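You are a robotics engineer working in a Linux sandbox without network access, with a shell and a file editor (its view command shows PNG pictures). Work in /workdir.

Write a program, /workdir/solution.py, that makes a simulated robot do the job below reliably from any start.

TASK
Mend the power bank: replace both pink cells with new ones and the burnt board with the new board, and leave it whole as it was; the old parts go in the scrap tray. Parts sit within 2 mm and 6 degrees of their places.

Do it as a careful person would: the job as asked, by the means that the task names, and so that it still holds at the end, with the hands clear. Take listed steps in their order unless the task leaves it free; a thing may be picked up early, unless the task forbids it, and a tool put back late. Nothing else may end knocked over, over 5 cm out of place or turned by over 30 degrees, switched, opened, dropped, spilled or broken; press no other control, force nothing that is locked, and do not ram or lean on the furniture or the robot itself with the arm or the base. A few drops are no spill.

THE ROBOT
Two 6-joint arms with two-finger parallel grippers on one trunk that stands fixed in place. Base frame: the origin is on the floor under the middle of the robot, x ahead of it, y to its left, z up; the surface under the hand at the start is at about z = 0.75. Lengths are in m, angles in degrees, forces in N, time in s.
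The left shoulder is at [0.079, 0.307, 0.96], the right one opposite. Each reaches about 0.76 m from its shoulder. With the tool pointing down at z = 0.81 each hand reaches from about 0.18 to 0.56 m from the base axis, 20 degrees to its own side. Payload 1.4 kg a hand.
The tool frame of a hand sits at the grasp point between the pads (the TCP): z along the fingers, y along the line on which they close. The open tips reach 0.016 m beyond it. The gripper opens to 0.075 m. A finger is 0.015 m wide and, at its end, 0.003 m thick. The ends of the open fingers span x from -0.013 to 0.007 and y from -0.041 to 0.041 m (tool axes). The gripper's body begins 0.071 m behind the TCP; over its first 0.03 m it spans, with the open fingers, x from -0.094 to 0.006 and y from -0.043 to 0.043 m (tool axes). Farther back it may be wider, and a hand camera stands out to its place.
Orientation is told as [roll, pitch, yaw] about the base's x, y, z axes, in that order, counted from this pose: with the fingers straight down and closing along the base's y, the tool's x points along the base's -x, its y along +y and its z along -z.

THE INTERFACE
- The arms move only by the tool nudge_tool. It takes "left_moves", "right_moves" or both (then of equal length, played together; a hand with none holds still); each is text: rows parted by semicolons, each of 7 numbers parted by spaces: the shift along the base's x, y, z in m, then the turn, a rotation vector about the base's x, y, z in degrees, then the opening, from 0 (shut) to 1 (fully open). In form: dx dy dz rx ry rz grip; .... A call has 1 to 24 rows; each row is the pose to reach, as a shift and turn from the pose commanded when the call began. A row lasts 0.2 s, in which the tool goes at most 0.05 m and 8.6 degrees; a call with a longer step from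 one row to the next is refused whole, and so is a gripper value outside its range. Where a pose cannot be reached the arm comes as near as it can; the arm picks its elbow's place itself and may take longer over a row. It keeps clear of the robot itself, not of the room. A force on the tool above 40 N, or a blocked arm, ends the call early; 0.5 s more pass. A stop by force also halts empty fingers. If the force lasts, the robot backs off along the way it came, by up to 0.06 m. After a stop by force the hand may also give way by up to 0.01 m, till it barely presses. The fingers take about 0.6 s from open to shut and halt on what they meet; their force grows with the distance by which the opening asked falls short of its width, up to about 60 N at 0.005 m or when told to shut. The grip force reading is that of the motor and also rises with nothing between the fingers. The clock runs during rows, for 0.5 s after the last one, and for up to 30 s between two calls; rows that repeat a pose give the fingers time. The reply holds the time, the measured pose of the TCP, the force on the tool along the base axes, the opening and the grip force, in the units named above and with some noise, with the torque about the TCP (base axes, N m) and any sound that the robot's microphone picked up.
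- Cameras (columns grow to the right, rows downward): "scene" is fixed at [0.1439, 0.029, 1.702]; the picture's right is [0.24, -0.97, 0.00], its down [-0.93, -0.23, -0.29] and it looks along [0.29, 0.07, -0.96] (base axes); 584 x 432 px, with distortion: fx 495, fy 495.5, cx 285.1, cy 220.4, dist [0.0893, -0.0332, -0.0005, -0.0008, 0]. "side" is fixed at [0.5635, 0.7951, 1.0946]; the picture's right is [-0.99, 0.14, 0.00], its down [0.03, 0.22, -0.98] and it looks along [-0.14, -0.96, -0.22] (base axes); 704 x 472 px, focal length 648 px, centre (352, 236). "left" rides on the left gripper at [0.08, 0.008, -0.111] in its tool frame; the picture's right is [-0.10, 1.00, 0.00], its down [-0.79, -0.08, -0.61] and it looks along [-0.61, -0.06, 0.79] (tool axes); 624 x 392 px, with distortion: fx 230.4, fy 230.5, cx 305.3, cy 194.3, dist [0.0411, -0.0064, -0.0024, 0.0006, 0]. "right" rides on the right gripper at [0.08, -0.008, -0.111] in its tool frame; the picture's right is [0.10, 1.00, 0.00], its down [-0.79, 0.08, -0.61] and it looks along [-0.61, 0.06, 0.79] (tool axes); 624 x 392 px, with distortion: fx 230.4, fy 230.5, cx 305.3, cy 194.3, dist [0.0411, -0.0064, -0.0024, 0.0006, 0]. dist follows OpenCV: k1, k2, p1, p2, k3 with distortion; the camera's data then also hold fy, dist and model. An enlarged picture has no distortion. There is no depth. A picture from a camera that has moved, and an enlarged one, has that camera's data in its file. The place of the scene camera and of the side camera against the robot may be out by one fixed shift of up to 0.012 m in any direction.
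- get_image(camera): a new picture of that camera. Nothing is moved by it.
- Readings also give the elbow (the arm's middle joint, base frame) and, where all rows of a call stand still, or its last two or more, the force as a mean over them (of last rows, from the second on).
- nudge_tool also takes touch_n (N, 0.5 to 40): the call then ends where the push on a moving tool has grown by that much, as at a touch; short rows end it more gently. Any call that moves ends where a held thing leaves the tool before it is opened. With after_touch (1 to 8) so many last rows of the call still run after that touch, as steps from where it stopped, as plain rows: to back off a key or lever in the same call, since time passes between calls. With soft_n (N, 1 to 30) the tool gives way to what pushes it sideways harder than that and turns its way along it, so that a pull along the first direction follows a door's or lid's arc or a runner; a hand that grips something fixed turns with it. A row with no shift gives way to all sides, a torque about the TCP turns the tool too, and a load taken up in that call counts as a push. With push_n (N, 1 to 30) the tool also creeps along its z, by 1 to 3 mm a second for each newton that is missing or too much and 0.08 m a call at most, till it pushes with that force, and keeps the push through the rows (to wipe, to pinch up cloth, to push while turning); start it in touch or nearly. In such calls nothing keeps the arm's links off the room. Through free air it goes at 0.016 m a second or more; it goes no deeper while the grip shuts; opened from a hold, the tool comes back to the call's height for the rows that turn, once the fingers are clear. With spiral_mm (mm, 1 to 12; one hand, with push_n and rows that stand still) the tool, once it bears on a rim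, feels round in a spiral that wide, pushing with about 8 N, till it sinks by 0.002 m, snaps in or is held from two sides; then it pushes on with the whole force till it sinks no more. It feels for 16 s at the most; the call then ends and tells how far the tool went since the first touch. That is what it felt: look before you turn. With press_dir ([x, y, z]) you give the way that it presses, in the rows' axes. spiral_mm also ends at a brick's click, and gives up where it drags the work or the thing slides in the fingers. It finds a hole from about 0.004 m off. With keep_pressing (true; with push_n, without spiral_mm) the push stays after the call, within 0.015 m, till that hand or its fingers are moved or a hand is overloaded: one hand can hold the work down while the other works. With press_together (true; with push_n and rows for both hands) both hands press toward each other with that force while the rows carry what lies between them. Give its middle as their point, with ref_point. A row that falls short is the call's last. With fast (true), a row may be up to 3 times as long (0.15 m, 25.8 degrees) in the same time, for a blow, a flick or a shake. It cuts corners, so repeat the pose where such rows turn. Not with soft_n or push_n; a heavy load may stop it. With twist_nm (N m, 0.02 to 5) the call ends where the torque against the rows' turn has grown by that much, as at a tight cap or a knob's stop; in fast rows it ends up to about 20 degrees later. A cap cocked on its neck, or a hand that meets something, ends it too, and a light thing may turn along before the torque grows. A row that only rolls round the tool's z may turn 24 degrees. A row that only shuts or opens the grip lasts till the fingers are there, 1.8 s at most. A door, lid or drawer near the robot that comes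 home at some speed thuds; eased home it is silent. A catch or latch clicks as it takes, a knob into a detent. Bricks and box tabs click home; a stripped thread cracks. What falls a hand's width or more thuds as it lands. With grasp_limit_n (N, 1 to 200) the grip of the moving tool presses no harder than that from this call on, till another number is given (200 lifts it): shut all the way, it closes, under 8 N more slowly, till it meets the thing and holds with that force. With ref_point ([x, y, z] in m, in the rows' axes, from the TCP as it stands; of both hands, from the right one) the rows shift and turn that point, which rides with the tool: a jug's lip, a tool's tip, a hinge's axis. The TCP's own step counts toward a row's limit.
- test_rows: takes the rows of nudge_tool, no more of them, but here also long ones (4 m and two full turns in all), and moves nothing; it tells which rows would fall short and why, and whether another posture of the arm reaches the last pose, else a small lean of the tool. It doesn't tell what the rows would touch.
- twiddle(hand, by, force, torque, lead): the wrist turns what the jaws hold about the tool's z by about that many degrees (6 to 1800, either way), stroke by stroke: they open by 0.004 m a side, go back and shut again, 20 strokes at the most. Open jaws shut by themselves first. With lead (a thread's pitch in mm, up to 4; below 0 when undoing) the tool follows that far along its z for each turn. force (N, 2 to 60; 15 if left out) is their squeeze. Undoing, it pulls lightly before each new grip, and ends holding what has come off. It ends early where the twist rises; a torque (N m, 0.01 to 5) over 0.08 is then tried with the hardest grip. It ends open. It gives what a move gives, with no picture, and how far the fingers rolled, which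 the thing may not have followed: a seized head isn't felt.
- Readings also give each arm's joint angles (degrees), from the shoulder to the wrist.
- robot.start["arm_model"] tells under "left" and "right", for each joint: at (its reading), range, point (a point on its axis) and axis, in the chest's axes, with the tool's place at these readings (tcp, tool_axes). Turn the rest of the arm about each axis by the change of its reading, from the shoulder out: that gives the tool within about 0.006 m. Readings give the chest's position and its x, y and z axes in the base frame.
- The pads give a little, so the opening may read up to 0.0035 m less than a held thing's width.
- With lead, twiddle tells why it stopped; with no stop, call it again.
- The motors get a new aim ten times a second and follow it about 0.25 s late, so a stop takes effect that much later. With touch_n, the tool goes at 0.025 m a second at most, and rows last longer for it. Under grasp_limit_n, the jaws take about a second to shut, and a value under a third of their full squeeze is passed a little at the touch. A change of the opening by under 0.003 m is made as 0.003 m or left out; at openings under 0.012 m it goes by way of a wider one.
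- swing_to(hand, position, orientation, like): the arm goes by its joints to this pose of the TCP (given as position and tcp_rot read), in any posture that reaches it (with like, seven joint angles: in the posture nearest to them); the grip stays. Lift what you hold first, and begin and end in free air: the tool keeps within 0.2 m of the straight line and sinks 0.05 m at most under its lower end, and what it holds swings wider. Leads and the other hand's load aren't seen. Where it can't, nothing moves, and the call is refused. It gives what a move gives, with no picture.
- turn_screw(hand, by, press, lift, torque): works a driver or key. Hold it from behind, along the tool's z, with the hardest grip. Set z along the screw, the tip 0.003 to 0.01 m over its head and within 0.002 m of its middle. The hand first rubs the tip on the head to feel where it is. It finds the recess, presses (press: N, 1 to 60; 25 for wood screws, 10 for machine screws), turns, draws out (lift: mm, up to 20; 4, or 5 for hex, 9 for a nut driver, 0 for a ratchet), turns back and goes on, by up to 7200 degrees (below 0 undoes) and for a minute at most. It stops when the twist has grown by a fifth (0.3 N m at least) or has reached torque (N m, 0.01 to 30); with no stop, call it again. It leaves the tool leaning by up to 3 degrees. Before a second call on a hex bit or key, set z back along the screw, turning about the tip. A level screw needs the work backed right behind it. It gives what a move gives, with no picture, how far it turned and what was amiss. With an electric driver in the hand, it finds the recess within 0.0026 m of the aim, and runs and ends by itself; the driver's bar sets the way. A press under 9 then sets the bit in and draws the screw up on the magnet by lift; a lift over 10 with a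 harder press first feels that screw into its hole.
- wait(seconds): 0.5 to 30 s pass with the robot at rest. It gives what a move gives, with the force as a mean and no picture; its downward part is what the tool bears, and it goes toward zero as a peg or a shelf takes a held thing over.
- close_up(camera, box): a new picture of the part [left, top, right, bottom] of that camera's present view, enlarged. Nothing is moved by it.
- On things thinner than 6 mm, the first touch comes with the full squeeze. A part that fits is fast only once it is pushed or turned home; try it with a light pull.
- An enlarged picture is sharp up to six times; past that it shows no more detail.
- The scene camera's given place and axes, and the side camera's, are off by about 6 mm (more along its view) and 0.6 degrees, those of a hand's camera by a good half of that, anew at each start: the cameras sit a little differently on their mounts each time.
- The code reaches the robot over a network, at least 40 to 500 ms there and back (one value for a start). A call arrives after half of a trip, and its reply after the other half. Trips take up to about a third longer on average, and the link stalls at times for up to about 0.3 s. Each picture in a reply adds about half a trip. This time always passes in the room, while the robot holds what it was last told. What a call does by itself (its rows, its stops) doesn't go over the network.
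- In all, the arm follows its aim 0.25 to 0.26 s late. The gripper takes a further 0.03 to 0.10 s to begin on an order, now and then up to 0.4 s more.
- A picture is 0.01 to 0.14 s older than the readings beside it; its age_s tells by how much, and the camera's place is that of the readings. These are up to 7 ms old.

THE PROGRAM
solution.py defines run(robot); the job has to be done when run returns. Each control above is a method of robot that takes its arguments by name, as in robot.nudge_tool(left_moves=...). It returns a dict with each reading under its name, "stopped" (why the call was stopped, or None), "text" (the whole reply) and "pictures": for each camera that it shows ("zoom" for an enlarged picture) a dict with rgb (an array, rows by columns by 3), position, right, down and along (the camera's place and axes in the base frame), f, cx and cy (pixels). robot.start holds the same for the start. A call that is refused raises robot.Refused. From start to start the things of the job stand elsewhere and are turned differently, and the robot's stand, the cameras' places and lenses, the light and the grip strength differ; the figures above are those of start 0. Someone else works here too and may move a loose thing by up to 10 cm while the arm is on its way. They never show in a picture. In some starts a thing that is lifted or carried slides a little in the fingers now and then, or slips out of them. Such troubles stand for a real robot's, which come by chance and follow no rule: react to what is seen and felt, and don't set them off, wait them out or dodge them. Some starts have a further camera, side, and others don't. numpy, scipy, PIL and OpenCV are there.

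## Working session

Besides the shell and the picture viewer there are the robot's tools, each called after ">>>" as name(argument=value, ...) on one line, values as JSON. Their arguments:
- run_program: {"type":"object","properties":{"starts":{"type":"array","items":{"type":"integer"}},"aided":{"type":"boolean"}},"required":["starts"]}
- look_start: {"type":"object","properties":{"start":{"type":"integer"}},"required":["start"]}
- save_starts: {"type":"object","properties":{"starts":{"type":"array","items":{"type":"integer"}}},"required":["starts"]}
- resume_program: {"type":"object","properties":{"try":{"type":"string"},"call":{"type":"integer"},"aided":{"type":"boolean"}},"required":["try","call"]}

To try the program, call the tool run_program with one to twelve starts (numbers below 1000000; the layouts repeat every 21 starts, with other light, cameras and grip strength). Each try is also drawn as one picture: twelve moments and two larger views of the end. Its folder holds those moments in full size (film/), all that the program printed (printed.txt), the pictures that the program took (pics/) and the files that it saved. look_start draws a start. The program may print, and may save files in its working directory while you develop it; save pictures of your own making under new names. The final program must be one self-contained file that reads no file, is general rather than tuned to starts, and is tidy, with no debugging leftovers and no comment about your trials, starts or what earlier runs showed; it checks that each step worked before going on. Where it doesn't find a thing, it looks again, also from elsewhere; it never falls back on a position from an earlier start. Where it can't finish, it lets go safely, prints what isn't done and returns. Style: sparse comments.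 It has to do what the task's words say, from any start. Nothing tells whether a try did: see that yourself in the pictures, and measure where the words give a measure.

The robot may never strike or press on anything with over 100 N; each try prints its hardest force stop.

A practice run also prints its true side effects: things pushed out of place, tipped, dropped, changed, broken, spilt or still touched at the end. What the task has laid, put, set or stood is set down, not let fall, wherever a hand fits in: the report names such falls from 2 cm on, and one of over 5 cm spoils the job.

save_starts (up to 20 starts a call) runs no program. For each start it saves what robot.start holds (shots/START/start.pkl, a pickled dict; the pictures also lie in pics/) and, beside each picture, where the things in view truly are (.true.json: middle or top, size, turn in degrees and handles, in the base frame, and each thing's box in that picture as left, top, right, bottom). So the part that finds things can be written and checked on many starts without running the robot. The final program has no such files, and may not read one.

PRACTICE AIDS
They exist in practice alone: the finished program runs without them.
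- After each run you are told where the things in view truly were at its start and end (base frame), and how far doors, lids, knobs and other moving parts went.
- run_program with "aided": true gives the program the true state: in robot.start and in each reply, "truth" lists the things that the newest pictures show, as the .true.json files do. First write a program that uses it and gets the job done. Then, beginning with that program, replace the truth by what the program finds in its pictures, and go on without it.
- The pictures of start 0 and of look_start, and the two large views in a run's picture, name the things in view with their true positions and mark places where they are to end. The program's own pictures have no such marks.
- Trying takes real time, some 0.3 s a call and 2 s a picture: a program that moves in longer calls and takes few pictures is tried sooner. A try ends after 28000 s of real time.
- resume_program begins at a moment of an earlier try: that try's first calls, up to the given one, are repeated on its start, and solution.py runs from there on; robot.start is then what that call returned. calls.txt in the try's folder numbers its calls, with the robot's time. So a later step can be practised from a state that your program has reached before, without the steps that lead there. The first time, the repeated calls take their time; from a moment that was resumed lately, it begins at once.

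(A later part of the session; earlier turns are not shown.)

```bash
cd /workdir; cat src/h_plan.py src/f_sight.py
```

```text
# ---------------------------------------------------------------- choosing hands, grips and places

# Per kind, in mm: where the fingertips take it along x, how much that shifts with the hand turned about,
# the height of their lowest corner, the opening to come in with, and the width between the pads.
GRIPS = {"case": (47, -1, 3, 73, 57), "lid": (4, 0, 6, 75, 57), "clip": (0, 0, 7, 64, 50),
         "cell": (0, -5, -3.2, 31, 17), "board": (-0.5, 2.5, 3.3, 56, 43)}
# Where to push a part home with a fingertip: x and z in mm.
PUSHES = {"lid": (0, 17.6), "clip": (0, 13.9), "cell": (-18, 9), "board": (6.5, 6)}
HOLD_N = {"lid": 18, "clip": 18, "cell": 18, "board": 23}
TILTS = np.array([-40, -35, -30, -25, -18, -10, 0, 10, 20])
HOPELESS = 45


def fingertips(x, z, orientation):
    return pose((x * MM, 0, z * MM)) @ orientation @ DOWN @ pose((0, 0, -TIP * MM))


def grasps(thing):
    """Tool poses in a thing's frame with their costs; in the first half the camera is on the side of -x."""
    x, shift, low = GRIPS[thing.kind][:3]
    side, tilt = np.repeat([1, -1], len(TILTS)), np.tile(TILTS, 2)
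    x, z = x + side * shift, low + np.maximum(-4 * np.sin(tilt * DEG), 6 * np.sin(tilt * DEG))
    cost = ((tilt + 18) / 14) ** 2
    if thing.kind == "case":
        # Only its dark end is gripped: the fingers' slanting edges keep off the lid.
        x = x + 24 * np.tan(np.maximum(0, np.where(side > 0, -tilt, 42 + tilt)) * DEG)
        cost += ((x - 50) / 7) ** 2 + 2 * HOPELESS * (x > 62)
    elif thing.kind == "lid":
        # Nearer to the hand that holds the case, a harder pull does not tip it.
        x = x + 14 * min(thing.stuck, 2)
    turns = turn(2, 90 - 90 * side) @ turn(1, tilt)
    return np.array([fingertips(*way) for way in zip(x, z, turns)]), cost


def holds():
    """Ways to lean the shut fingers on the dark end of the case, with their costs."""
    ways = [(bearing, lean, roll) for bearing in range(-90, 91, 30) for lean in (5, 15, 25, 35, 45, 55)
            for roll in (90, -90, 180, 0) if roll or lean <= 35]
    return (np.array([fingertips(46, 27, turn(2, b) @ turn(1, lean) @ turn(2, roll)) for b, lean, roll in ways]),
            np.array([(b / 70) ** 2 + ((lean - 30) / 22) ** 2 + (abs(roll) != 90) for b, lean, roll in ways]))


def overlap(part, poses, other, T):
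    """Cost of laying a part at each of these poses with another at T."""
    gaps = outline_gap(apply(poses, footprint(part.shape, 8 * MM)), T, other.shape.low, other.shape.high)
    return np.minimum(squeeze(gaps, 6 * MM) * 2, HOPELESS)


def apart(poses, T):
    return np.linalg.norm(poses[..., :2, 3] - T[:2, 3], axis=-1)


def reach(poses, options):
    """A quick cost of reaching a thing at each pose, with the best of these arms, their grasps and the grasps' costs."""
    return np.min([(posture_cost(arm.joints_for(poses[:, None] @ G[best])) + cost[best]).min(1)
                   for arm, G, cost, *_ in options for best in [np.argsort(cost)[:8]]], axis=0)


class Leg:
    """One carry: which arm, its grasp and the roll of a cell under it, where to, and how the other arm holds the case."""

    def __init__(self, cost, arm, grasp, roll, target, last, hold):
        self.cost, self.arm, self.grasp, self.roll = cost, arm, grasp, roll
        self.target, self.last, self.hold = target, last, hold


class Planner:
    def __init__(self, sight, room):
        self.sight, self.room, self.case = sight, room, sight.case
        self.arms = list(sight.arms.values())
        self.holds, self.hold_costs = holds()

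    def other(self, arm):
        return self.arms[arm is self.arms[0]]

    def table(self, arm, thing, poses, G, skip=(), slack=None):
        """Cost of each grasp of a thing at each of its poses."""
        opening, width = GRIPS[thing.kind][3:]
        return self.room.cost(arm, poses[:, None] @ G, opening if slack is None else min(opening, width + slack), [thing, *skip])

    def pulls(self, arm, thing, seat, C, G):
        """Cost of pulling a part out of the case at C with each grasp, and the best hold for it."""
        holder, T = self.other(arm), C @ SEATS[seat]
        cost = self.table(arm, thing, T[None], G, [self.case])[0]
        cost[(G[:, 0, 0] > 0) | (G[:, 0, 2] < -0.01)] += 2 * HOPELESS
        choice = np.zeros(len(G), int)
        fair = np.flatnonzero(cost < HOPELESS)
        rising = (T, thing.shape.low, thing.shape.high, TABLE + 0.06)
        holding = self.hold_costs + self.room.leaning(holder, C @ self.holds, HOLD_N[thing.kind], [rising]) if len(fair) else []
        some = np.argsort(holding)[:35]
        for i in fair:
            worker = balls(arm.hand, ik(arm.hand, np.array([shifted(T @ G[i], UP * h) for h in (0, 0.03, 0.06)])), GRIPS[thing.kind][3])
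            total = holding[some] + clash(worker, balls(holder.hand, ik(holder.hand, C @ self.holds[some]), 0)).max(0)
            cost[i] += total.min()
            choice[i] = some[total.argmin()]
        return cost, self.holds[choice]

    def spots(self, thing, count, rank, wanted=0.03, pitch=0.02, yaws=24):
        """Good poses for a thing on the bare mat, with their costs; rank is a quick further cost to sift them by."""
        P = grid((0.22, 0.64), (-0.26, 0.36), TABLE + (thing.kind == "cell") * 9 * MM, pitch).reshape(-1, 3)
        P = P[self.room.at(self.room.bare, P) > min(-thing.shape.low[:2])]
        poses = flat(P[:, :1], P[:, 1:2], P[:, 2:], np.arange(0, 360, 360 / yaws)).reshape(-1, 4, 4)
        cost = self.room.berth(thing, poses, wanted)
        keep = np.flatnonzero(cost < HOPELESS / 2)
        if not len(keep):
            raise Trouble("there is no room for the %s" % thing.name)
        keep = keep[np.argsort(cost[keep] + rank(poses[keep]) + np.random.default_rng(0).uniform(0, 4, len(keep)))[:count]]
        return poses[keep], cost[keep]

    def push(self, part):
        """The arm, and its pose on the case, for pushing a part home with the fingertips."""
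        ways = list(itertools.product(range(0, 360, 30), (0, -15, -30)))
        spots = SEATS[part.seat] @ np.array([fingertips(*PUSHES[part.kind], turn(2, b) @ turn(1, tilt)) for b, tilt in ways])
        costs = np.array([self.room.leaning(arm, self.sight.where(self.case) @ spots, 22) for arm in self.arms])
        costs += [(wrap(b) / 120) ** 2 + ((tilt + 12) / 15) ** 2 for b, tilt in ways]
        i, k = np.unravel_index(costs.argmin(), costs.shape)
        return self.arms[i], spots[k]

    def tray_poses(self, part, tray):
        """Poses for a part on the floor of the tray, their costs, and the costs of reaching them."""
        T = self.sight.where(tray)
        P = grid((-0.032, 0.033), (-0.044, 0.045), 0.004 + (part.kind == "cell") * 9 * MM, 0.008).reshape(-1, 3)
        poses = T @ flat(P[:, :1], P[:, 1:2], P[:, 2:], np.arange(0, 360, 15)).reshape(-1, 4, 4)
        room = -outline_gap(apply(poses, footprint(part.shape)), T, tray.shape.low, tray.shape.high).max(-1) - 9 * MM
        poses, cost = poses[room > 0], squeeze(room[room > 0, None], 5 * MM)
        for other in self.sight.things:
            if other.base is tray:
                cost += overlap(part, poses, other, self.sight.where(other))
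        chance = np.random.default_rng(0).uniform(0, 8, len(cost))
        some = np.argsort(cost + chance)[:600]
        G, liking = (a[::2] for a in grasps(part))
        access = np.min([(self.table(arm, part, poses[some], G, (), 10) + liking).min(1) for arm in self.arms], axis=0)
        best = np.argsort((cost + chance)[some] + access)[:180]
        return poses[some[best]], cost[some[best]], access[best]

    def in_tray(self, parts, tray):
        """Poses in the tray for the first of these parts, with costs that leave room for the rest."""
        options = [self.tray_poses(part, tray) for part in parts]
        total = np.zeros([len(poses) for poses, _, _ in options], np.float32)
        for i, (poses, cost, access) in enumerate(options):
            total += np.expand_dims(cost + access * (i > 0), [k for k in range(len(parts)) if k != i])
            for j in range(i):
                table = np.array([overlap(parts[i], poses, parts[j], T) for T in options[j][0]])
                total += np.expand_dims(table, [k for k in range(len(parts)) if k not in (i, j)])
        cost = total.reshape(len(total), -1).min(1)
        return options[0][0], cost - cost.min()

    def leg(self, thing, poses, costs, seat=False, aside=False):
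        """The first carry on the cheapest way to one of the poses, directly or by way of the mat."""
        self.room.refresh()
        G, liking = grasps(thing)
        rolls = turn(0, np.array([0, -10, 10, -20, 20] if thing.kind == "cell" else [0]))
        rolling = np.array([0, 1, 1, 4, 4][:len(rolls)])
        if not seat:
            poses, costs = (poses[:, None] @ rolls[:3]).reshape(-1, 4, 4), (costs[:, None] + rolling[:3]).ravel()

        def finish(arm, G):
            cost = self.table(arm, thing, poses, G, [self.case] if seat else [], 10) + costs[:, None]
            return cost + seat * (3 * (G[:, 0, 0] > 0) + 40 * np.maximum(0, -G[:, 0, 2]))

        firsts = []
        if thing.arm:
            firsts.append((thing.arm, inv(thing.in_hand)[None], np.zeros(1), rolls[:1], [None]))
        for arm in self.arms if not thing.arm else []:
            if thing.seat:
                cost, hold = self.pulls(arm, thing, thing.seat, self.sight.where(self.case), G)
                firsts.append((arm, G, cost + liking, rolls[[0] * len(G)], hold))
            else:
                cost = self.table(arm, thing, self.sight.where(thing) @ rolls, G) + rolling[:, None]
                firsts.append((arm, G, cost.min(0) + liking, rolls[cost.argmin(0)], [None] * len(G)))

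        def cheapest(targets, onward, last):
            legs = []
            for arm, first, cost, roll, hold in firsts:
                fair = np.flatnonzero(cost <= min(cost.min() + 15, 2 * HOPELESS))
                if len(fair) and len(targets):
                    total = onward(arm, first[fair]) + cost[fair]
                    m, k = np.unravel_index(total.argmin(), total.shape)
                    legs.append(Leg(total[m, k], arm, first[fair[k]], roll[fair[k]], targets[m], last, hold[fair[k]]))
            return legs

        legs = [] if aside else cheapest(poses, finish, True)
        if min([leg.cost for leg in legs], default=math.inf) > 12:
            seconds = [(arm, G, finish(arm, G).min(0) + liking) for arm in self.arms]
            spots, berth = self.spots(thing, 500, lambda P: reach(P, firsts) + reach(P, seconds) + 8 * apart(P, poses[0]))
            berth += 8 * apart(spots, poses[0]) + (0 if aside else 9)
            berth += np.min([(self.table(arm, thing, spots, G) + cost).min(1) for arm, G, cost in seconds], axis=0)
            legs += cheapest(spots, lambda arm, G: self.table(arm, thing, spots, G, (), 10) + berth[:, None], False)
        leg = min(legs, key=lambda leg: leg.cost, default=None)
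        if leg is None or leg.cost > 2 * HOPELESS:
            raise Trouble("no hand can take the %s where it has to go" % thing.name)
        return leg

    def station_cost(self, C, parts):
        """Cost of the hardest of these parts, given by seat, with the case at C."""
        return max(min((self.pulls(arm, part, seat, C, G)[0] + liking).min() for arm in self.arms)
                   for seat, part in parts.items() for G, liking in [grasps(part)])

    def station(self, parts, bearable):
        """A better place for the case, if the parts are hard to get at where it lies."""
        self.room.refresh()
        here = self.sight.where(self.case)
        present = self.station_cost(here, parts) + HOPELESS * (tilt_of(here) > 2.5)
        if present < bearable:
            return None
        G, liking = grasps(self.case)
        carriers = [(arm, G, self.table(arm, self.case, here[None], G)[0] + liking) for arm in self.arms]

        def moving(poses):
            return reach(poses, carriers) / 2 + 10 * apart(poses, here) + 2 * (1 - poses[:, :3, 0] @ here[:3, 0])

        poses, cost = self.spots(self.case, 4000, moving, 0.015, 0.015, 36)
        cost += moving(poses)
        least = cost + np.min([
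            np.mean([posture_cost(arm.joints_for(poses @ SEATS[seat] @ grasps(part)[0][4]))
                     for seat, part in parts.items()], axis=0)
            + (posture_cost(self.other(arm).joints_for(poses[:, None] @ self.holds[::5])) + self.hold_costs[::5]).min(1)
            for arm in self.arms], axis=0)
        best, tried = (present - 5, None), []
        for i in np.argsort(least):
            if len(tried) == 25 or least[i] > best[0]:
                break
            if all(norm(gap(poses[i], T) * (1, 1, 0, 0, 0, 0.08)) > 0.025 for T in tried):
                tried.append(poses[i])
                total = cost[i] + self.station_cost(poses[i], parts)
                if total < best[0]:
                    best = total, poses[i]
        return best[1]


# ---------------------------------------------------------------- keeping track of things

def innovation(found, T, prior, noise):
    """What the picture alone says of the step from T to the fitted pose, and how far that can be trusted."""
    covariance = np.linalg.inv(found.info + spread(500, 500, 500, 500))
    miss = covariance @ (found.info + prior) @ gap(found.T, T)
    return miss, covariance * max(1, found.count / 15) + np.diag(noise ** 2)


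class Thing:
    """Something on the bench: loose, in a hand, or riding on a base (seated in the case, or in the tray)."""

    def __init__(self, name, kind, shape):
        self.name, self.kind, self.shape = name, kind, shape
        self.rest = TABLE + {"cell": 9 * MM, "board": 6 * MM}.get(kind, 0)
        self.lost, self.width = True, 0.0
        self.stuck = self.balked = 0
        self.base = self.offset = self.seat = self.arm = self.before_camera = self.as_taken = None

    @property
    def in_hand(self):
        return self.arm.mount @ self.before_camera

    def freed(self):
        if self.arm:
            self.arm.load = None
        self.base = self.seat = self.arm = None
        self.lost = False

    def taken(self, arm, in_hand):
        self.freed()
        self.arm, arm.load, self.width = arm, self, arm.width
        self.before_camera = self.as_taken = inv(arm.mount) @ in_hand

    def rides(self, base, offset, seat=None):
        self.freed()
        self.base, self.offset, self.seat = base, offset, seat


class Sight:
    def __init__(self, robot):
        self.link, self.estimate = Link(robot), Estimate()
        self.arms = {hand: Arm(self.link, self.estimate, hand) for hand in HANDS}
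        self.case = Thing("power bank", "case", CASE)
        self.things = []
        self.lenses = {}
        for camera in ("scene",) + HANDS:
            picture = (robot.start.get("pictures") or {}).get(camera)
            if picture is None:
                picture = self.link.call("get_image", camera=camera)["pictures"][camera]
            lens = View(picture)
            if camera in HANDS:
                lens.T = inv(self.arms[camera].reading) @ lens.T
            self.lenses[camera] = lens
        self.estimate.set("scene", self.lenses["scene"].T, sigmas(7, 10, 0.7, 0.7))

    def where(self, thing):
        if thing.arm:
            return thing.arm.T @ thing.in_hand
        if thing.base:
            return self.where(thing.base) @ thing.offset
        return self.estimate.value[thing]

    def note(self, thing, T, sigma):
        """The thing now lies loose at about T."""
        thing.freed()
        self.estimate.set(thing, T, sigma)
        if thing not in self.things:
            self.things.append(thing)

    def shape_of(self, thing):
        if thing is not self.case:
            return thing.shape
        seated = [t for t in self.things if t.seat]
        shown = [t for t in seated if t.seat == "lid"] or seated
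        return CASE.joined([(t.shape, SEATS[t.seat]) for t in shown])

    def place(self, view):
        """Correct the pose that a picture gives for its camera, by the latest knowledge."""
        lens, arm = self.lenses[view.camera].T, self.arms.get(view.camera)
        if arm:
            view.T = fk(arm.hand, ik(arm.hand, view.given @ inv(lens)) + arm.error) @ arm.mount @ lens
        else:
            view.T = self.estimate.value["scene"] @ inv(lens) @ view.given
        return view

    def lens(self, camera):
        """The view of a camera as it stands; it holds no new picture."""
        view, arm = copy.copy(self.lenses[camera]), self.arms.get(camera)
        view.T = arm.T @ arm.mount @ view.T if arm else self.estimate.value["scene"]
        return view

    def snap(self, camera, points=None, margin=0.01):
        """A new picture from a camera at rest, enlarged to the given points."""
        def take():
            if points is None:
                return View(self.link.call("get_image", camera=camera)["pictures"][camera], camera)
            return View(self.link.call("close_up", camera=camera, box=self.frame(camera, points, margin))["pictures"]["zoom"], camera)

        view = take()
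        arm, lens = self.arms.get(camera), self.lenses[camera]
        if arm and norm(apply(arm.reading, lens.eye) - view.eye) > 0.9 * MM:
            arm.rest()
            view = take()
            lens.T = inv(arm.reading) @ view.T
        return self.place(view)

    def frame(self, camera, points, margin):
        lens = self.lens(camera)
        u = lens.project(points)
        scale = lens.f[0] / norm(np.mean(points, 0) - lens.eye)
        low, high = np.maximum(u.min(0) - margin * scale, 0), np.minimum(u.max(0) + margin * scale, lens.size)
        half = lens.size * np.clip(((high - low) / lens.size).max(), max(1 / 6, 0.18 * MM * scale), 1) / 2
        middle = np.clip((low + high) / 2, half, lens.size - half)
        return [int(v) for v in np.r_[middle - half, middle + half]]

    def blockers(self, thing, T):
        solids = []
        for arm in self.arms.values():
            solids += finger_shape(round(arm.width)).at(arm.T, 1.0 * MM)
        for other in self.things:
            if other is not thing and not (other.base or other).lost and not (other.seat and thing is self.case):
                there = self.where(other)
                if norm(there[:3, 3] - T[:3, 3]) < 0.16:
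                    solids += other.shape.at(there, 0.8 * MM if other.arm else 0.0)
        return solids

    def errors(self, camera, thing):
        """How the filter's unknowns move a thing against the camera."""
        p = self.where(thing)[:3, 3]
        if camera == "scene":
            return {thing: np.eye(6), "scene": -lever(p - self.estimate.value["scene"][:3, 3])}
        arm = self.arms[camera]
        T = arm.T
        A = lever(p - T[:3, 3])
        joints = -A @ jacobian(camera, arm.q) * DEG
        return {thing: np.eye(6), (camera, "zero"): joints, (camera, "play"): joints,
                (camera, "mount"): -A @ np.kron(np.eye(2), T[:3, :3])}

    def doubt(self, camera, thing):
        return math.sqrt(self.estimate.doubt(self.errors(camera, thing))[:3, :3].trace())

    def measure(self, view, thing, stray=0.2):
        """Fit a loose thing, which may have strayed by so many mm, and tell the filter; True if it was seen."""
        T = self.where(thing)
        self.estimate.fade(thing, np.ones(6), sigmas(stray, 0, 0, stray * 0.7))
        shape, hidden = self.shape_of(thing), self.blockers(thing, T)
        best = None
        for extra in (1.0, 6.0):
            doubt = 2 * self.estimate.doubt(self.errors(view.camera, thing)) + np.diag(sigmas(extra, 1, 0.4, extra) ** 2)
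            prior = np.linalg.inv(doubt)
            found = fit(view, shape, T, prior, hidden, reach=min(0.035, 1.7 * math.sqrt(doubt[:3, :3].trace()) + MM),
                        swing=min(15.0, 2 * math.sqrt(doubt[5, 5]) / DEG + 1))
            if found.count >= 25 and found.merit >= (best[0].merit + 0.08 if best else 0.5):
                best = found, prior
                if found.merit >= 0.62:
                    break
        if best:
            self.learn(view, thing, *best)
        return best is not None

    def learn(self, view, thing, found, prior):
        T = self.where(thing)
        parts = self.errors(view.camera, thing)
        far = norm(T[:3, 3] - view.eye)
        miss, noise = innovation(found, T, prior, sigmas(0.1 + 0.6 * far, 0.15 + 1.5 * far, 0.4, 0.1))
        step = gap(found.T, T)
        shift, swing = norm(step[:3]) / MM, norm(step[3:]) / DEG + 0.3
        for odd, moved in ((14, sigmas(shift, 0, 0, swing)), (22, sigmas(0, shift, swing, 0))):
            if miss @ np.linalg.solve(self.estimate.doubt(parts) + noise, miss) > odd:
                self.estimate.fade(thing, np.ones(6), moved)
        self.estimate.update(parts, miss, noise)
        self.place(view)

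    def look(self, camera, thing, stray=0.2):
        """Measure a thing, and what the camera's hand holds, in a new picture."""
        T = self.where(thing)
        points = apply(T, self.shape_of(thing).corners)
        load = self.arms[camera].load if camera in HANDS else None
        if load and norm(self.where(load)[:3, 3] - T[:3, 3]) < 0.08:
            points = np.vstack([points, apply(self.where(load), load.shape.corners)])
        else:
            load = None
        view = self.snap(camera, points, 0.006 + 2 * self.doubt(camera, thing) + 2 * stray * MM)
        if load:
            self.measure_held(view, load)
        return self.measure(view, thing, stray)

    def measure_held(self, view, thing):
        """Fit a thing between the fingers, where it may have slid; True if it was seen there."""
        tool = thing.arm.T
        T = tool @ thing.arm.mount @ thing.as_taken
        axes = np.kron(np.eye(2), tool[:3, :3])
        firm, slid = (axes @ np.diag(np.r_[np.array([slide, 0.8, slide]) * MM, np.array([1.5, pitch, 1.5]) * DEG] ** 2) @ axes.T
                      for slide, pitch in ((1.2, 0.8), (5.0, 8.0)))
        hidden = self.blockers(thing, T)
        for doubt, reach in ((3 * firm, 3.5 * MM), (slid, 12 * MM)):
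            prior = np.linalg.inv(doubt)
            found = fit(view, thing.shape, T, prior, hidden, reach=reach, swing=2)
            if found.merit >= 0.55 and found.count >= 20:
                break
        else:
            return False
        miss, noise = innovation(found, T, prior, sigmas(0.15, 0.15, 0.4, 0.2))
        doubt = firm if miss @ np.linalg.solve(firm + noise, miss) < 14 else slid
        thing.before_camera = inv(tool @ thing.arm.mount) @ nudged(T, doubt @ np.linalg.solve(doubt + noise, miss))
        if doubt is slid:
            thing.as_taken = thing.before_camera
        return True

    def see_fingers(self, arm):
        """Find how the hand's camera sits, from the outline of the fingers."""
        key = arm.hand, "mount"
        shape = finger_shape(round(arm.width, 1))
        view = self.snap(arm.hand, apply(arm.T, [(0.004, y, z) for y in (-0.05, 0.05) for z in (0.016, -0.03)]))
        view.T = inv(arm.T) @ view.T
        doubt = self.estimate.doubt({key: np.eye(6)})
        prior = np.linalg.inv(doubt + np.diag(sigmas(0.3, 0.3, 0.1, 0.1) ** 2))
        outline = Shape(shape.parts, shape.solids[-1:])
        found = fit(view, outline, np.eye(4), prior, reach=2.5 * math.sqrt(doubt[1, 1]) + 2 * MM, swing=0)
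        if found.share < 0.6:
            return False
        self.estimate.update({key: -np.eye(6)}, *innovation(found, np.eye(4), prior, sigmas(0.2, 0.2, 0.3, 0.3)))
        return True

    def overview(self, camera):
        """A whole picture, with the tone that the mat has in it."""
        view = self.snap(camera)
        P = grid((0.22, 0.7), (-0.32, 0.36), TABLE, 6 * MM).reshape(-1, 3)
        keep = view.shows(P)
        for arm in self.arms.values():
            for solid in finger_shape(round(arm.width)).at(arm.T, 3 * MM):
                keep &= ~solid.hides(view.eye, P)
        view.mat = usual_tone(tones(view.sample(view.project(P[keep] if keep.sum() > 50 else P)[None], 1.0))[0])
        return view

    def spot(self, view, thing, window):
        """Search a window of an overview for a thing and make sure of it close up; True if it was found."""
        shape = self.shape_of(thing)
        twins = [self.where(t) for t in self.things if t.shape is thing.shape and t is not thing and not t.lost]

        def fresh(T):
            return all(norm((T - twin)[:2, 3]) > 0.014 for twin in twins)

        height, tilt = {"cell": (3, 5), "board": (6, 2), "clip": (2, 2), "lid": (1.5, 1)}.get(thing.kind, (0.3, 0.2))
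        prior = spread(10, height + 4, tilt + (1 if view.camera == "scene" else 3), 10)
        starts = list(filter(fresh, candidates(view, shape, thing.rest, window)))
        for _ in range(4):
            if not starts:
                break
            lead = starts[0]
            group = [T for T in starts if norm((T - lead)[:2, 3]) < 0.025][:2] + [lead @ F for F in reversals(shape)]
            starts = [T for T in starts if norm((T - lead)[:2, 3]) >= 0.025]
            zoom = self.snap(view.camera, apply(np.array(group), shape.corners).reshape(-1, 3), 0.015)
            zoom.mat = view.mat
            found, T = max(((fit(zoom, shape, T, prior, self.blockers(thing, T), 9 * MM, 10), T) for T in group),
                           key=lambda pair: pair[0].merit + 0.4 * painted(zoom, shape, pair[0].T))
            paint = painted(zoom, shape, found.T)
            if found.merit >= 0.5 and found.count >= 25 and fresh(found.T) and paint > max(0.3, 1.05 - found.merit):
                self.note(thing, T, sigmas(40, height, tilt, 15))
                self.learn(zoom, thing, found, prior)
                self.place(view)
                return True
        return False
```

```bash
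cd /workdir; cat src/g_room.py src/d_shapes.py; cat offl.py
```

```text
# ---------------------------------------------------------------- room to move

BENCH, STEP = ((0.1, 0.9), (-0.64, 0.64)), 4 * MM
MAT, WHITE, OTHER, UNSEEN = range(4)
CHEST = block((-150, 172), (-400, 400), (800, 898))
# Balls that fill the hand: x, y, z, radius and the gap each likes to keep, in mm. A finger's y counts from its pad.
FINGER = np.array([(-1, 1.5, 12, 4, 5), (-1, 2.5, 3, 5.5, 5), (-12, 2.5, 4, 5.5, 5), (-2, 3.5, -10, 7, 6),
                   (-23, 3.5, -8, 7, 6), (-5, 6, -26, 10, 8), (-33, 6, -22, 10, 8), (-8, 10, -44, 13, 12),
                   (-45, 10, -36, 13, 12), (-10, 11, -60, 14, 15), (-45, 11, -58, 14, 15), (-78, 11, -56, 14, 15)])
PALM = np.array([(x, y, -84, 21, 20) for x in (-76, -44, -12) for y in (-30, 0, 30)]
                + [(-40, 0, -120, 32, 20), (-44, 0, -166, 45, 20), (20, 0, -105, 18, 20), (52, 0, -110, 18, 20),
                   (90, 0, -119, 25, 20)])
FINGERS = 2 * len(FINGER)


def balls(hand, q, opening):
    """Centres, radii and wanted gaps of the balls that fill an arm, for each posture."""
    T, places, axes = links(hand, q)
    finger = FINGER + (0, opening / 2, 0, 0, 0)
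    own = np.vstack([finger, finger * (1, -1, 1, 1, 1), PALM]) * MM
    wrist = [places[..., 4, :] + side * 0.05 * axes[..., 4, :] for side in (1, -1)]
    limbs = [places[..., i, :] * (1 - t) + places[..., i + 1, :] * t for i in (1, 2) for t in (0.4, 0.6, 0.8, 1.0)]
    centres = np.concatenate([apply(T, own[:, :3]), np.stack(wrist + limbs, -2)], -2)
    return centres, np.r_[own[:, 3], [0.035] * 2, [0.045] * 8], np.r_[own[:, 4], [0.02] * 10]


def squeeze(gaps, wanted):
    """Cost of the tightest gap: 0 with room to spare, 4 at a touch, and 2 more for each mm of overlap."""
    return (4 * ramp(gaps / wanted, 1, 0) ** 2 + 2 * np.maximum(0, -gaps) / MM).max(-1)


def column_gap(level, rise):
    """Distance to an upright body, from the signed distances to its outline and to its top."""
    return np.hypot(np.maximum(level, 0), np.maximum(rise, 0)) + np.minimum(np.maximum(level, rise), 0)


def outline_gap(P, T, low, high):
    """Level signed distance to a box that lies about flat at T."""
    d = np.abs((P[..., :2] - T[:2, 3]) @ turn(2, yaw_of(T))[:2, :2] - (low + high)[:2] / 2) - (high - low)[:2] / 2
    return column_gap(d[..., 0], d[..., 1])


def footprint(shape, margin=0.0):
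    """Points over a shape's plan, with a margin on the sides where the fingers go."""
    low, high = shape.low - (0, margin, 0), shape.high + (0, margin, 0)
    xs, ys = (np.linspace(low[i], high[i], 2 + int((high[i] - low[i]) / 0.017)) for i in (0, 1))
    return np.array([(x, y, 0) for x in xs for y in ys])


def clash(first, second):
    """Cost of nearness for each posture of one arm's balls against each of another's."""
    (A, a, wanted_a), (B, b, wanted_b) = first, second
    square = (A * A).sum(-1)[:, None, :, None] + (B * B).sum(-1)[:, None, :] - 2 * (A[:, None] @ B.transpose(0, 2, 1))
    wanted = wanted_a[:, None] + wanted_b
    gaps = np.sqrt(np.maximum(square, 0)) - a[:, None] - b - ramp(wanted, 0.012, 0.04) * 0.016
    return squeeze(gaps.reshape(len(A), len(B), -1), wanted.ravel() * 0.6)


def wide(mask, width):
    """The parts of a mask that are at least so wide."""
    disc = cv2.getStructuringElement(cv2.MORPH_ELLIPSE, (round(width / STEP) | 1,) * 2)
    return cv2.morphologyEx(mask.astype(np.uint8), cv2.MORPH_OPEN, disc) > 0


def signed_gap(mask):
    inside, outside = (cv2.distanceTransform(m.astype(np.uint8), cv2.DIST_L2, 5) for m in (mask, ~mask))
    return np.clip(outside - inside, -200, 200) * STEP


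def hull_of(mask):
    filled = np.zeros(mask.shape, np.uint8)
    return cv2.fillConvexPoly(filled, cv2.convexHull(np.argwhere(mask)[:, ::-1].astype(np.int32)), 1) > 0


def covered(view, corners):
    """The pixels of a view that a convex body covers."""
    mask = np.zeros(view.size[::-1], np.uint8)
    ahead = corners[(corners - view.eye) @ view.T[:3, 2] > 0.01]
    if len(ahead) > 2:
        cv2.fillConvexPoly(mask, cv2.convexHull(np.clip(view.project(ahead), -9000, 9000).round().astype(np.int32)), 1)
    return mask > 0


class Room:
    """The bench as the cameras show it: bare mat, clutter, what lies beyond, and the tall bottle."""

    def __init__(self, sight):
        self.sight = sight
        self.ground = grid(*BENCH, TABLE, STEP)
        self.bare = self.brink = self.bottle = None
        self.charts, self.layers, self.shunned = [], [], []

    def chart(self, camera):
        """Take an overview and label what it shows. The scene camera's comes first."""
        view = self.sight.overview(camera)
        r, b, light = np.moveaxis(tones(cv2.GaussianBlur(view.rgb, (0, 0), 1.3)) - view.mat, -1, 0)
        labels = np.full(r.shape, OTHER, np.uint8)
        labels[HUES["white"](r, b, light) > 0.5] = WHITE
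        shade = np.clip(-light, 0, 1)
        labels[(np.hypot(r + 0.02 * shade, b - 0.03 * shade) < 0.075) & (light > -1.1) & (light < 0.45)] = MAT
        for arm in self.sight.arms.values():
            if view.camera == arm.hand:
                for solid in finger_shape(round(arm.width)).at(arm.T)[:-1]:
                    labels[covered(view, np.vstack([solid.corners + 4 * MM * d for d in np.r_[np.eye(3), -np.eye(3)]]))] = UNSEEN
                continue
            for centre, radius in zip(*balls(arm.hand, arm.q, arm.width)[:2]):
                if view.shows(centre, -200):
                    size = (radius + 0.02) * view.f[0] / ((centre - view.eye) @ view.T[:3, 2])
                    cv2.circle(labels, tuple(int(v) for v in view.project(centre)), int(size), UNSEEN, -1)
        self.charts.append((view, labels))
        return view

    def discount_things(self):
        """Things that are tracked may move, so the charts show bare mat in their places."""
        for (view, labels), (thing, T) in itertools.product(self.charts, self.lying([])):
            box = block(*np.c_[thing.shape.low / MM - 6, thing.shape.high / MM + (6, 6, 0)])
            labels[covered(self.sight.place(view), apply(T, box.corners)) & (labels != UNSEEN)] = MAT

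    def labelled(self, height):
        """For each overview: what it shows behind each place at a height over the bench."""
        P = self.ground + height * UP
        layers = []
        for view, labels in self.charts:
            u = np.clip(self.sight.place(view).project(P).round().astype(int), 0, view.size - 1)
            seen = view.shows(P) & ~CHEST.hides(view.eye, P.reshape(-1, 3)).reshape(P.shape[:2])
            layers.append(np.where(seen, labels[u[..., 1], u[..., 0]], UNSEEN))
        return np.array(layers)

    def refresh(self):
        """Lay the labels onto the bench, by the latest knowledge of the cameras."""
        def open_mat(labels):
            return wide(~wide(labels != MAT, 0.012), 0.028)

        layers = self.labelled(0)
        seen = layers != UNSEEN
        bare = np.array([open_mat(labels) for labels in layers])
        regions, _ = ndimage.label(np.where(seen[0], bare[0], bare.any(0)) | (bare.sum(0) > 2))
        if not regions.any():
            raise Trouble("the bench is not to be seen")
        mat = regions == 1 + np.bincount(regions.ravel())[1:].argmax()
        bench = hull_of(mat)
        aisle = hull_of(mat | ((self.ground[..., 0] < 0.17) & (np.abs(self.ground[..., 1]) < 0.4)))
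        plates = 2 * sum(wide(~wide(labels != WHITE, 0.03), 0.04) for labels in layers) >= seen.sum(0)
        seen_through = sum(wide(labels == MAT, 0.02) for labels in self.labelled(0.055))
        doubtful = ~mat & ~plates & (bench | ~aisle) & (seen_through < 2)
        bulky = ndimage.binary_dilation(wide(doubtful, 0.085), iterations=6, mask=wide(doubtful, 0.03))
        self.layers = [(signed_gap(bench & ~mat & seen.any(0)), 0.006, 0.3), (signed_gap(bulky), 0.072, 0.6),
                       (signed_gap(~aisle) + 0.02, 0.17, 0.06)]
        self.bare, self.brink = -signed_gap(mat), -signed_gap(bench)
        votes = sum(ndimage.gaussian_filter(bottle_votes(view, self.ground), 3) for view, _ in self.charts)
        votes = votes * (self.bare < 0.02) * (self.ground[..., 0] > 0.2)
        self.bottle = self.ground.reshape(-1, 3)[votes.argmax()] if votes.max() > 0.15 else None

    def at(self, layer, P):
        index = np.moveaxis((P[..., :2] - self.ground[0, 0, :2]) / STEP, -1, 0)
        return ndimage.map_coordinates(layer, index, order=1, mode="nearest")

    def lying(self, skip):
        """The things on the bench, with their poses."""
        return [(thing, self.sight.where(thing)) for thing in self.sight.things
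                if not (thing.arm or thing.lost or thing.seat or thing in skip)]

    def boxes(self, skip):
        """Pose, corners and top of each box that the things on the bench fill."""
        return [(T, low, high, T[2, 3] + high[2]) for thing, T in self.lying(skip) for low, high in thing.shape.bulk]

    def crowding(self, P, radius, wanted, skip=(), extra=()):
        """Cost of each set of balls against the bench and all that stands on it."""
        bottom = P[..., 2] - radius
        cost = squeeze(bottom - TABLE, np.where(radius > 0.015, wanted, 0.5 * MM))
        cost += squeeze(CHEST.distance(P) - radius, wanted)
        low = (bottom < TABLE + 0.1).reshape(-1, len(radius)).any(0)
        if low.any():
            Q = P[..., low, :]
            cost += np.max([0 * cost] + [squeeze(column_gap(outline_gap(Q, *box), Q[..., 2] - top) - radius[low], wanted[low])
                                         for *box, top in itertools.chain(self.boxes(skip), extra)], axis=0)
        for layer, height, weight in self.layers:
            cost += weight * squeeze(column_gap(self.at(layer, P), P[..., 2] - TABLE - height) - radius, wanted)
        if self.bottle is not None:
            level = np.linalg.norm(P[..., :2] - self.bottle[:2], axis=-1)
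            gaps = np.minimum(column_gap(level - 0.055, P[..., 2] - 1.02), column_gap(level - 0.03, P[..., 2] - 1.07))
            cost += 2 * squeeze(gaps - radius, 0.03)
        return cost

    def cost(self, arm, T, opening, skip=(), extra=()):
        """How awkward each of these tool poses is for an arm, leaving the other arm aside."""
        poses = T.reshape(-1, 4, 4)
        q = ik(arm.hand, poses)
        cost = posture_cost(q - arm.error)
        for who, failed in self.shunned:
            cost += 8 * (who is arm) * ramp(np.linalg.norm((poses - failed) / (0.25, 0.25, 0.25, 0.02), axis=(1, 2)), 1.5, 0.5)
        fair = np.flatnonzero(cost < 60)
        for some in np.array_split(fair, 1 + len(fair) // 2000):
            if len(some):
                cost[some] += self.crowding(*balls(arm.hand, q[some], opening), skip, extra)
        return cost.reshape(T.shape[:-2])

    def leaning(self, arm, T, newtons, extra=()):
        """Cost of bearing down on the case with shut fingers at each of these poses."""
        q = arm.joints_for(T)
        aim = q + bend(arm.hand, q, -newtons * UP)
        P, radius, _ = balls(arm.hand, aim, 0)
        return (self.cost(arm, T, 0, [self.sight.case], extra) + (overshoot(arm.hand, q, aim) / 0.085) ** 4
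                + posture_cost(aim) / 4 + squeeze(CHEST.distance(P) - radius, 0.01))

    def berth(self, thing, poses, wanted=0.03):
        """Cost of laying a thing at each of these poses on the mat."""
        P = apply(poses, footprint(thing.shape))
        gaps = self.at(self.bare, P)
        for other, T in self.lying([thing]):
            gaps = np.minimum(gaps, outline_gap(P, T, other.shape.low, other.shape.high))
        return squeeze(gaps - 6 * MM, wanted) + squeeze(self.at(self.brink, P) - 0.015, 0.05)

    def way(self, arm, end):
        """The postures along the freest way from where an arm stands to the posture end."""
        start, other = arm.q, next(a for a in self.sight.arms.values() if a is not arm)
        t = np.linspace(0, 1, 25)

        def paths(vias, rise):
            knots = np.array([start, *vias, end])
            spans = np.r_[0, np.cumsum(np.abs(np.diff(knots, axis=0)).max(1) + 5)]
            q = np.stack([np.interp(t * spans[-1], spans, column) for column in knots.T], -1)
            T = fk(arm.hand, q)
            T[:, 2, 3] = np.interp(t * spans[-1], spans, fk(arm.hand, knots)[:, 2, 3]) + rise * ramp(0.5 - abs(t - 0.5), 0, 0.2)
            return ik(arm.hand, T)

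        def best(options):
            q = np.array([paths(*option) for option in options])
            T = fk(arm.hand, q)
            body = balls(arm.hand, q.reshape(-1, 6), max(arm.width, arm.opening))
            cost = self.crowding(*body) + clash(body, balls(other.hand, other.q[None], other.width))[:, 0]
            cost = cost.reshape(len(q), -1) + 0.4 * posture_cost(q - arm.error)
            total = np.abs(np.diff(q, axis=1)).max(2).sum(1) / 150
            if arm.load:
                P = apply(T @ arm.load.in_hand, arm.load.shape.corners)
                cost += self.crowding(P, np.zeros(P.shape[-2]), np.full(P.shape[-2], 0.015))
                total += 15 * T[..., 2, 3].max(1)
            i = (total + cost.max(1) + 3 * cost.mean(1)).argmin()
            return q[i], cost[i].max() - cost[i, [0, -1]].max(), options[i]

        high = [np.r_[q[0], PARK[1:5], q[5]] for q in (start, end)]
        path, excess, option = best([([], rise) for rise in (0, 0.02, 0.05, 0.1)] + [(high[:1], 0), (high[1:], 0), (high, 0)])
        if excess > 2:
            random = np.random.default_rng(0)
            vias = start + random.uniform(0, 1, (80, 6)) * (end - start) + random.normal(0, 14, (80, 6))
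            path, excess, _ = best([option] + [([via], 0) for via in vias])
        if excess > 40:
            raise Trouble("the %s arm has no free way" % arm.hand)
        return path[1:]


# ---------------------------------------------------------------- what the things look like (mm)

TABLE = 0.75
PINK, RED, GREEN = (0.8, -0.3, 0.0), (1.0, -0.5, -0.5), (-0.6, 1.0, -0.4)
YELLOW, BLUE, BROWN = (0.3, 0.7, -1.0), (-1.0, 0.0, 1.0), (0.9, 0.3, -0.8)


def both(make):
    return [make(1), make(-1)]


def span(a, b, side):
    return tuple(sorted((a * side, b * side)))


@functools.lru_cache(None)
def finger_shape(width):
    front = np.array([(4.1, 2.67, 16), (4.57, 7.57, -12.1), (4.96, 18.95, -40)])
    back = np.array([(-6.1, 0, 16), (-19.1, 0, 1.6), (-31.2, 0, -18)])
    lines, solids = [], []
    for s in (1, -1):
        def put(P):
            return (np.asarray(P, float) + (0, width / 2, 0)) * (1, s, 1)
        for i in (0, 1):
            lines.append(edge(*put(front[i:i + 2]), (0, s, 0), DARK, 1.5))
            if width > 40:
                lines.append(edge(*put(back[i:i + 2]), (0, -s, 0), DARK, 1.5, 0.5))
        lines.append(edge(*put([(4.1, 0, 16), (4.1, 1.6, 16)]), (0.7, 0, 0.7), DARK, 0.4, 2))
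        for ends in (((16, -6, 2.7), (-12, -34, 7.6)), ((-12, -34, 7.6), (-62, -96, 27))):
            solids.append(Solid(put([(x, y, z) for z, rear, thick in ends for x in (5, rear) for y in (0, thick)]) * MM))
    solids.append(block((-96, 12), (-50, 50), (-200, -68)))
    return Shape([Marks(*lines)], solids)


def cell_shape(colour, band, hue):
    drum = Drum(9, [(-31.7, 23.6, colour), (23.6, 31, RED)], [(-31.7, -1, colour), (23.6, 1, band), (31, 1, RED)])
    return Shape([drum], [rod((-31.7, 31), 8.8)], [(hue, (-31, 23), (-8, 8)), ("red", (24, 32), (-8, 8))])


def board_shape(card, hue):
    plate = block((-10.5, 10.5), (-22.5, 22.5), (0, 1.8))
    shells = both(lambda s: block((-10.7, 2.6), span(8.4, 21.2, s), (1.8, 7.8)))
    parts = [Facets(plate, card, 1.5)] + [Facets(solid, LIGHT, 1.5, skip=("z", "x")) for solid in shells]
    parts += both(lambda s: patch([(-10.7, y * s, z) for y, z in ((8.9, 2.2), (20.7, 2.2), (20.7, 6.9), (8.9, 6.9))], DARK, 1.5))
    chips = [block((3, 10), (-3.5, 3.5), (1.6, 6)), block((-11, -5), (-4, 4), (1.6, 4.5))]
    paint = [(hue, (3, 10.5), (-22, 22)), (hue, (-5, 3), (-8, 8))] + both(lambda s: ("pale", (-10, 2), span(9, 21, s)))
    return Shape(parts, [plate] + chips + shells, paint)


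def case_shape():
    profile = np.array([(32.7, 2), (36.5, 2), (36.5, 17.7), (34.1, 17.7), (32.7, 15.5)])
    parts = [patch(oblong((42.6, 60.2), (-21.6, 21.6), 26.5), LIGHT, 2.0, -0.5),
             patch([(-64.7, y, z) for y, z in ((-28.5, 0), (28.5, 0), (28.5, 8), (-28.5, 8))], DARK, 1.5, facing=(-1, 0, 0))]
    parts += both(lambda s: patch([(x, 28.5 * s, z) for x, z in ((-64.7, 0), (38, 0), (38, 8), (-64.7, 8))], DARK, 3.0, 0.7,
                                  facing=(0, s, 0)))
    solids = [block((-64.5, -62.5), (-28, 28), (0, 8)), block((-64.5, 38), (-28, 28), (0, 2)),
              prism([(38, 0), (66, 0), (66, 24), (63, 26.4), (41, 26.4), (38, 24)], (-28.5, 28.5))]
    for y in (16, -16):
        plus, minus = (prism(profile * (s, 1), (y - 6, y + 6)) for s in (1, -1))
        solids += [plus, minus, block((-64.5, 38), span(26.4, 28.3, y / 16), (0, 8))]
        parts += [Facets(plus, RED, 1.2, skip=("z",)), Facets(prism(profile[2:] * (-1, 1), (y - 6, y + 6)), LIGHT, 0.7),
                  patch(oblong((-22.5, -17.9), (y + 1, y + 4.6), 3.2), LIGHT, 1.0),
                  patch(oblong((20.6, 22.6), (y - 4.5, y + 4.5), 3.2), RED, 1.0)]
    return Shape(parts, solids, [("dark", (39, 66), (-28, 28))])


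def clip_shape():
    plate, stem = block((-6.7, 6.7), (-25.1, 25.1), (12.4, 13.9)), block((-6.8, 6.8), (-5.3, 5.3), (0, 12.4))
    lips = both(lambda s: block((-6.7, 6.7), span(23.8, 25.1, s), (9.4, 12.4)))
    return Shape([Facets(plate, YELLOW, 1.5)] + [Facets(solid, YELLOW, 1.5, skip=("Z",)) for solid in [stem] + lips],
                 [plate, stem] + lips, [("yellow", (-6.7, 6.7), (-25, 25))])


def lid_shape():
    body = block((-51.7, 51.7), (-28.7, 28.7), (0, 17.6))
    return Shape([Facets(body, LIGHT, shaded=True, skip=("xz", "Xz")),
                  patch([(38, -8.2, 17.6), (38, 8.2, 17.6), (48, 0, 17.6)], DARK, 1.5)],
                 [body], [("white", (-51, 51), (-28, 28))])


def tray_shape():
    walls = (both(lambda s: block(span(45.5, 50, s), (-62.5, 62.5), (0, 30)))
             + both(lambda s: block((-50, 50), span(58, 62.5, s), (0, 30))))
    body = block((-50, 50), (-62.5, 62.5), (0, 30))
    return Shape([Facets(body, RED, 3.0, skip=("xy", "xY", "Xy", "XY"))], walls, [("red", (-50, 50), (-62, 62))], walls)


CASE, CLIP, LID, TRAY = case_shape(), clip_shape(), lid_shape(), tray_shape()
OLD_CELL, NEW_CELL = cell_shape(PINK, (0, 0.3, 0.7), "pink"), cell_shape(GREEN, (-0.7, 0.7, 0), "green")
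OLD_BOARD, NEW_BOARD = board_shape(BROWN, "brown"), board_shape(BLUE, "navy")
SEATS = {"lid": pose((-0.0139, 0, 0.0087)), "clip": pose((0, 0, 0.0098)), "board": pose((-0.0504, 0, 0.0087)),
         "left cell": pose((0.0002, 0.016, 0.0129)), "right cell": pose((0.0002, -0.016, 0.0129))}
# offline: load a state dump with the current sources
from dev import *
import types
G={'__name__':'sol'}
import glob
exec(''.join(open(f).read() for f in sorted(glob.glob('src/*.py')))+open('devhook.py').read(),G)
globals().update({k:G[k] for k in G if not k.startswith('__')})
def J(run,c=None):
    fs=sorted(glob.glob(f'runs/{run}/s[0-9]*.pkl')); f=fs[0] if c is None else f'runs/{run}/s{c:04d}.pkl'
    j=undump(f); DEV['job']=j
    for o,k,v in ((j.room,'shunned',[]),(j,'fitted',[]),(j,'setbacks',0),(j.link,'unsnapped',0)):
        if not hasattr(o,k): setattr(o,k,v)
    return j
def F(run,i):
    d=undump(f'runs/{run}/f{i:04d}.pkl'); v=d['v']; v.rgb=cv2.imdecode(v.rgb,1).astype(np.float32)
    d['full']=d['shape']
    if d['shape'] is CASE:
        sh=[s for s in d['seats'] if s[1]=='lid'] or d['seats']; d['full']=CASE.joined([(a,SEATS[b]) for a,b in sh])
    return d
def fits(pat,what):
    import re
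    for lg in sorted(glob.glob(f'runs/{pat}/log.txt')):
        for l in open(lg):
            m=re.match(r'    f(\d+) (\w) (.*) (-?\d\.\d\d) (\d+) ',l)
            if m and re.search(what,m[3]): yield lg.split('/')[1],int(m[1]),m[2],m[3],float(m[4])
```

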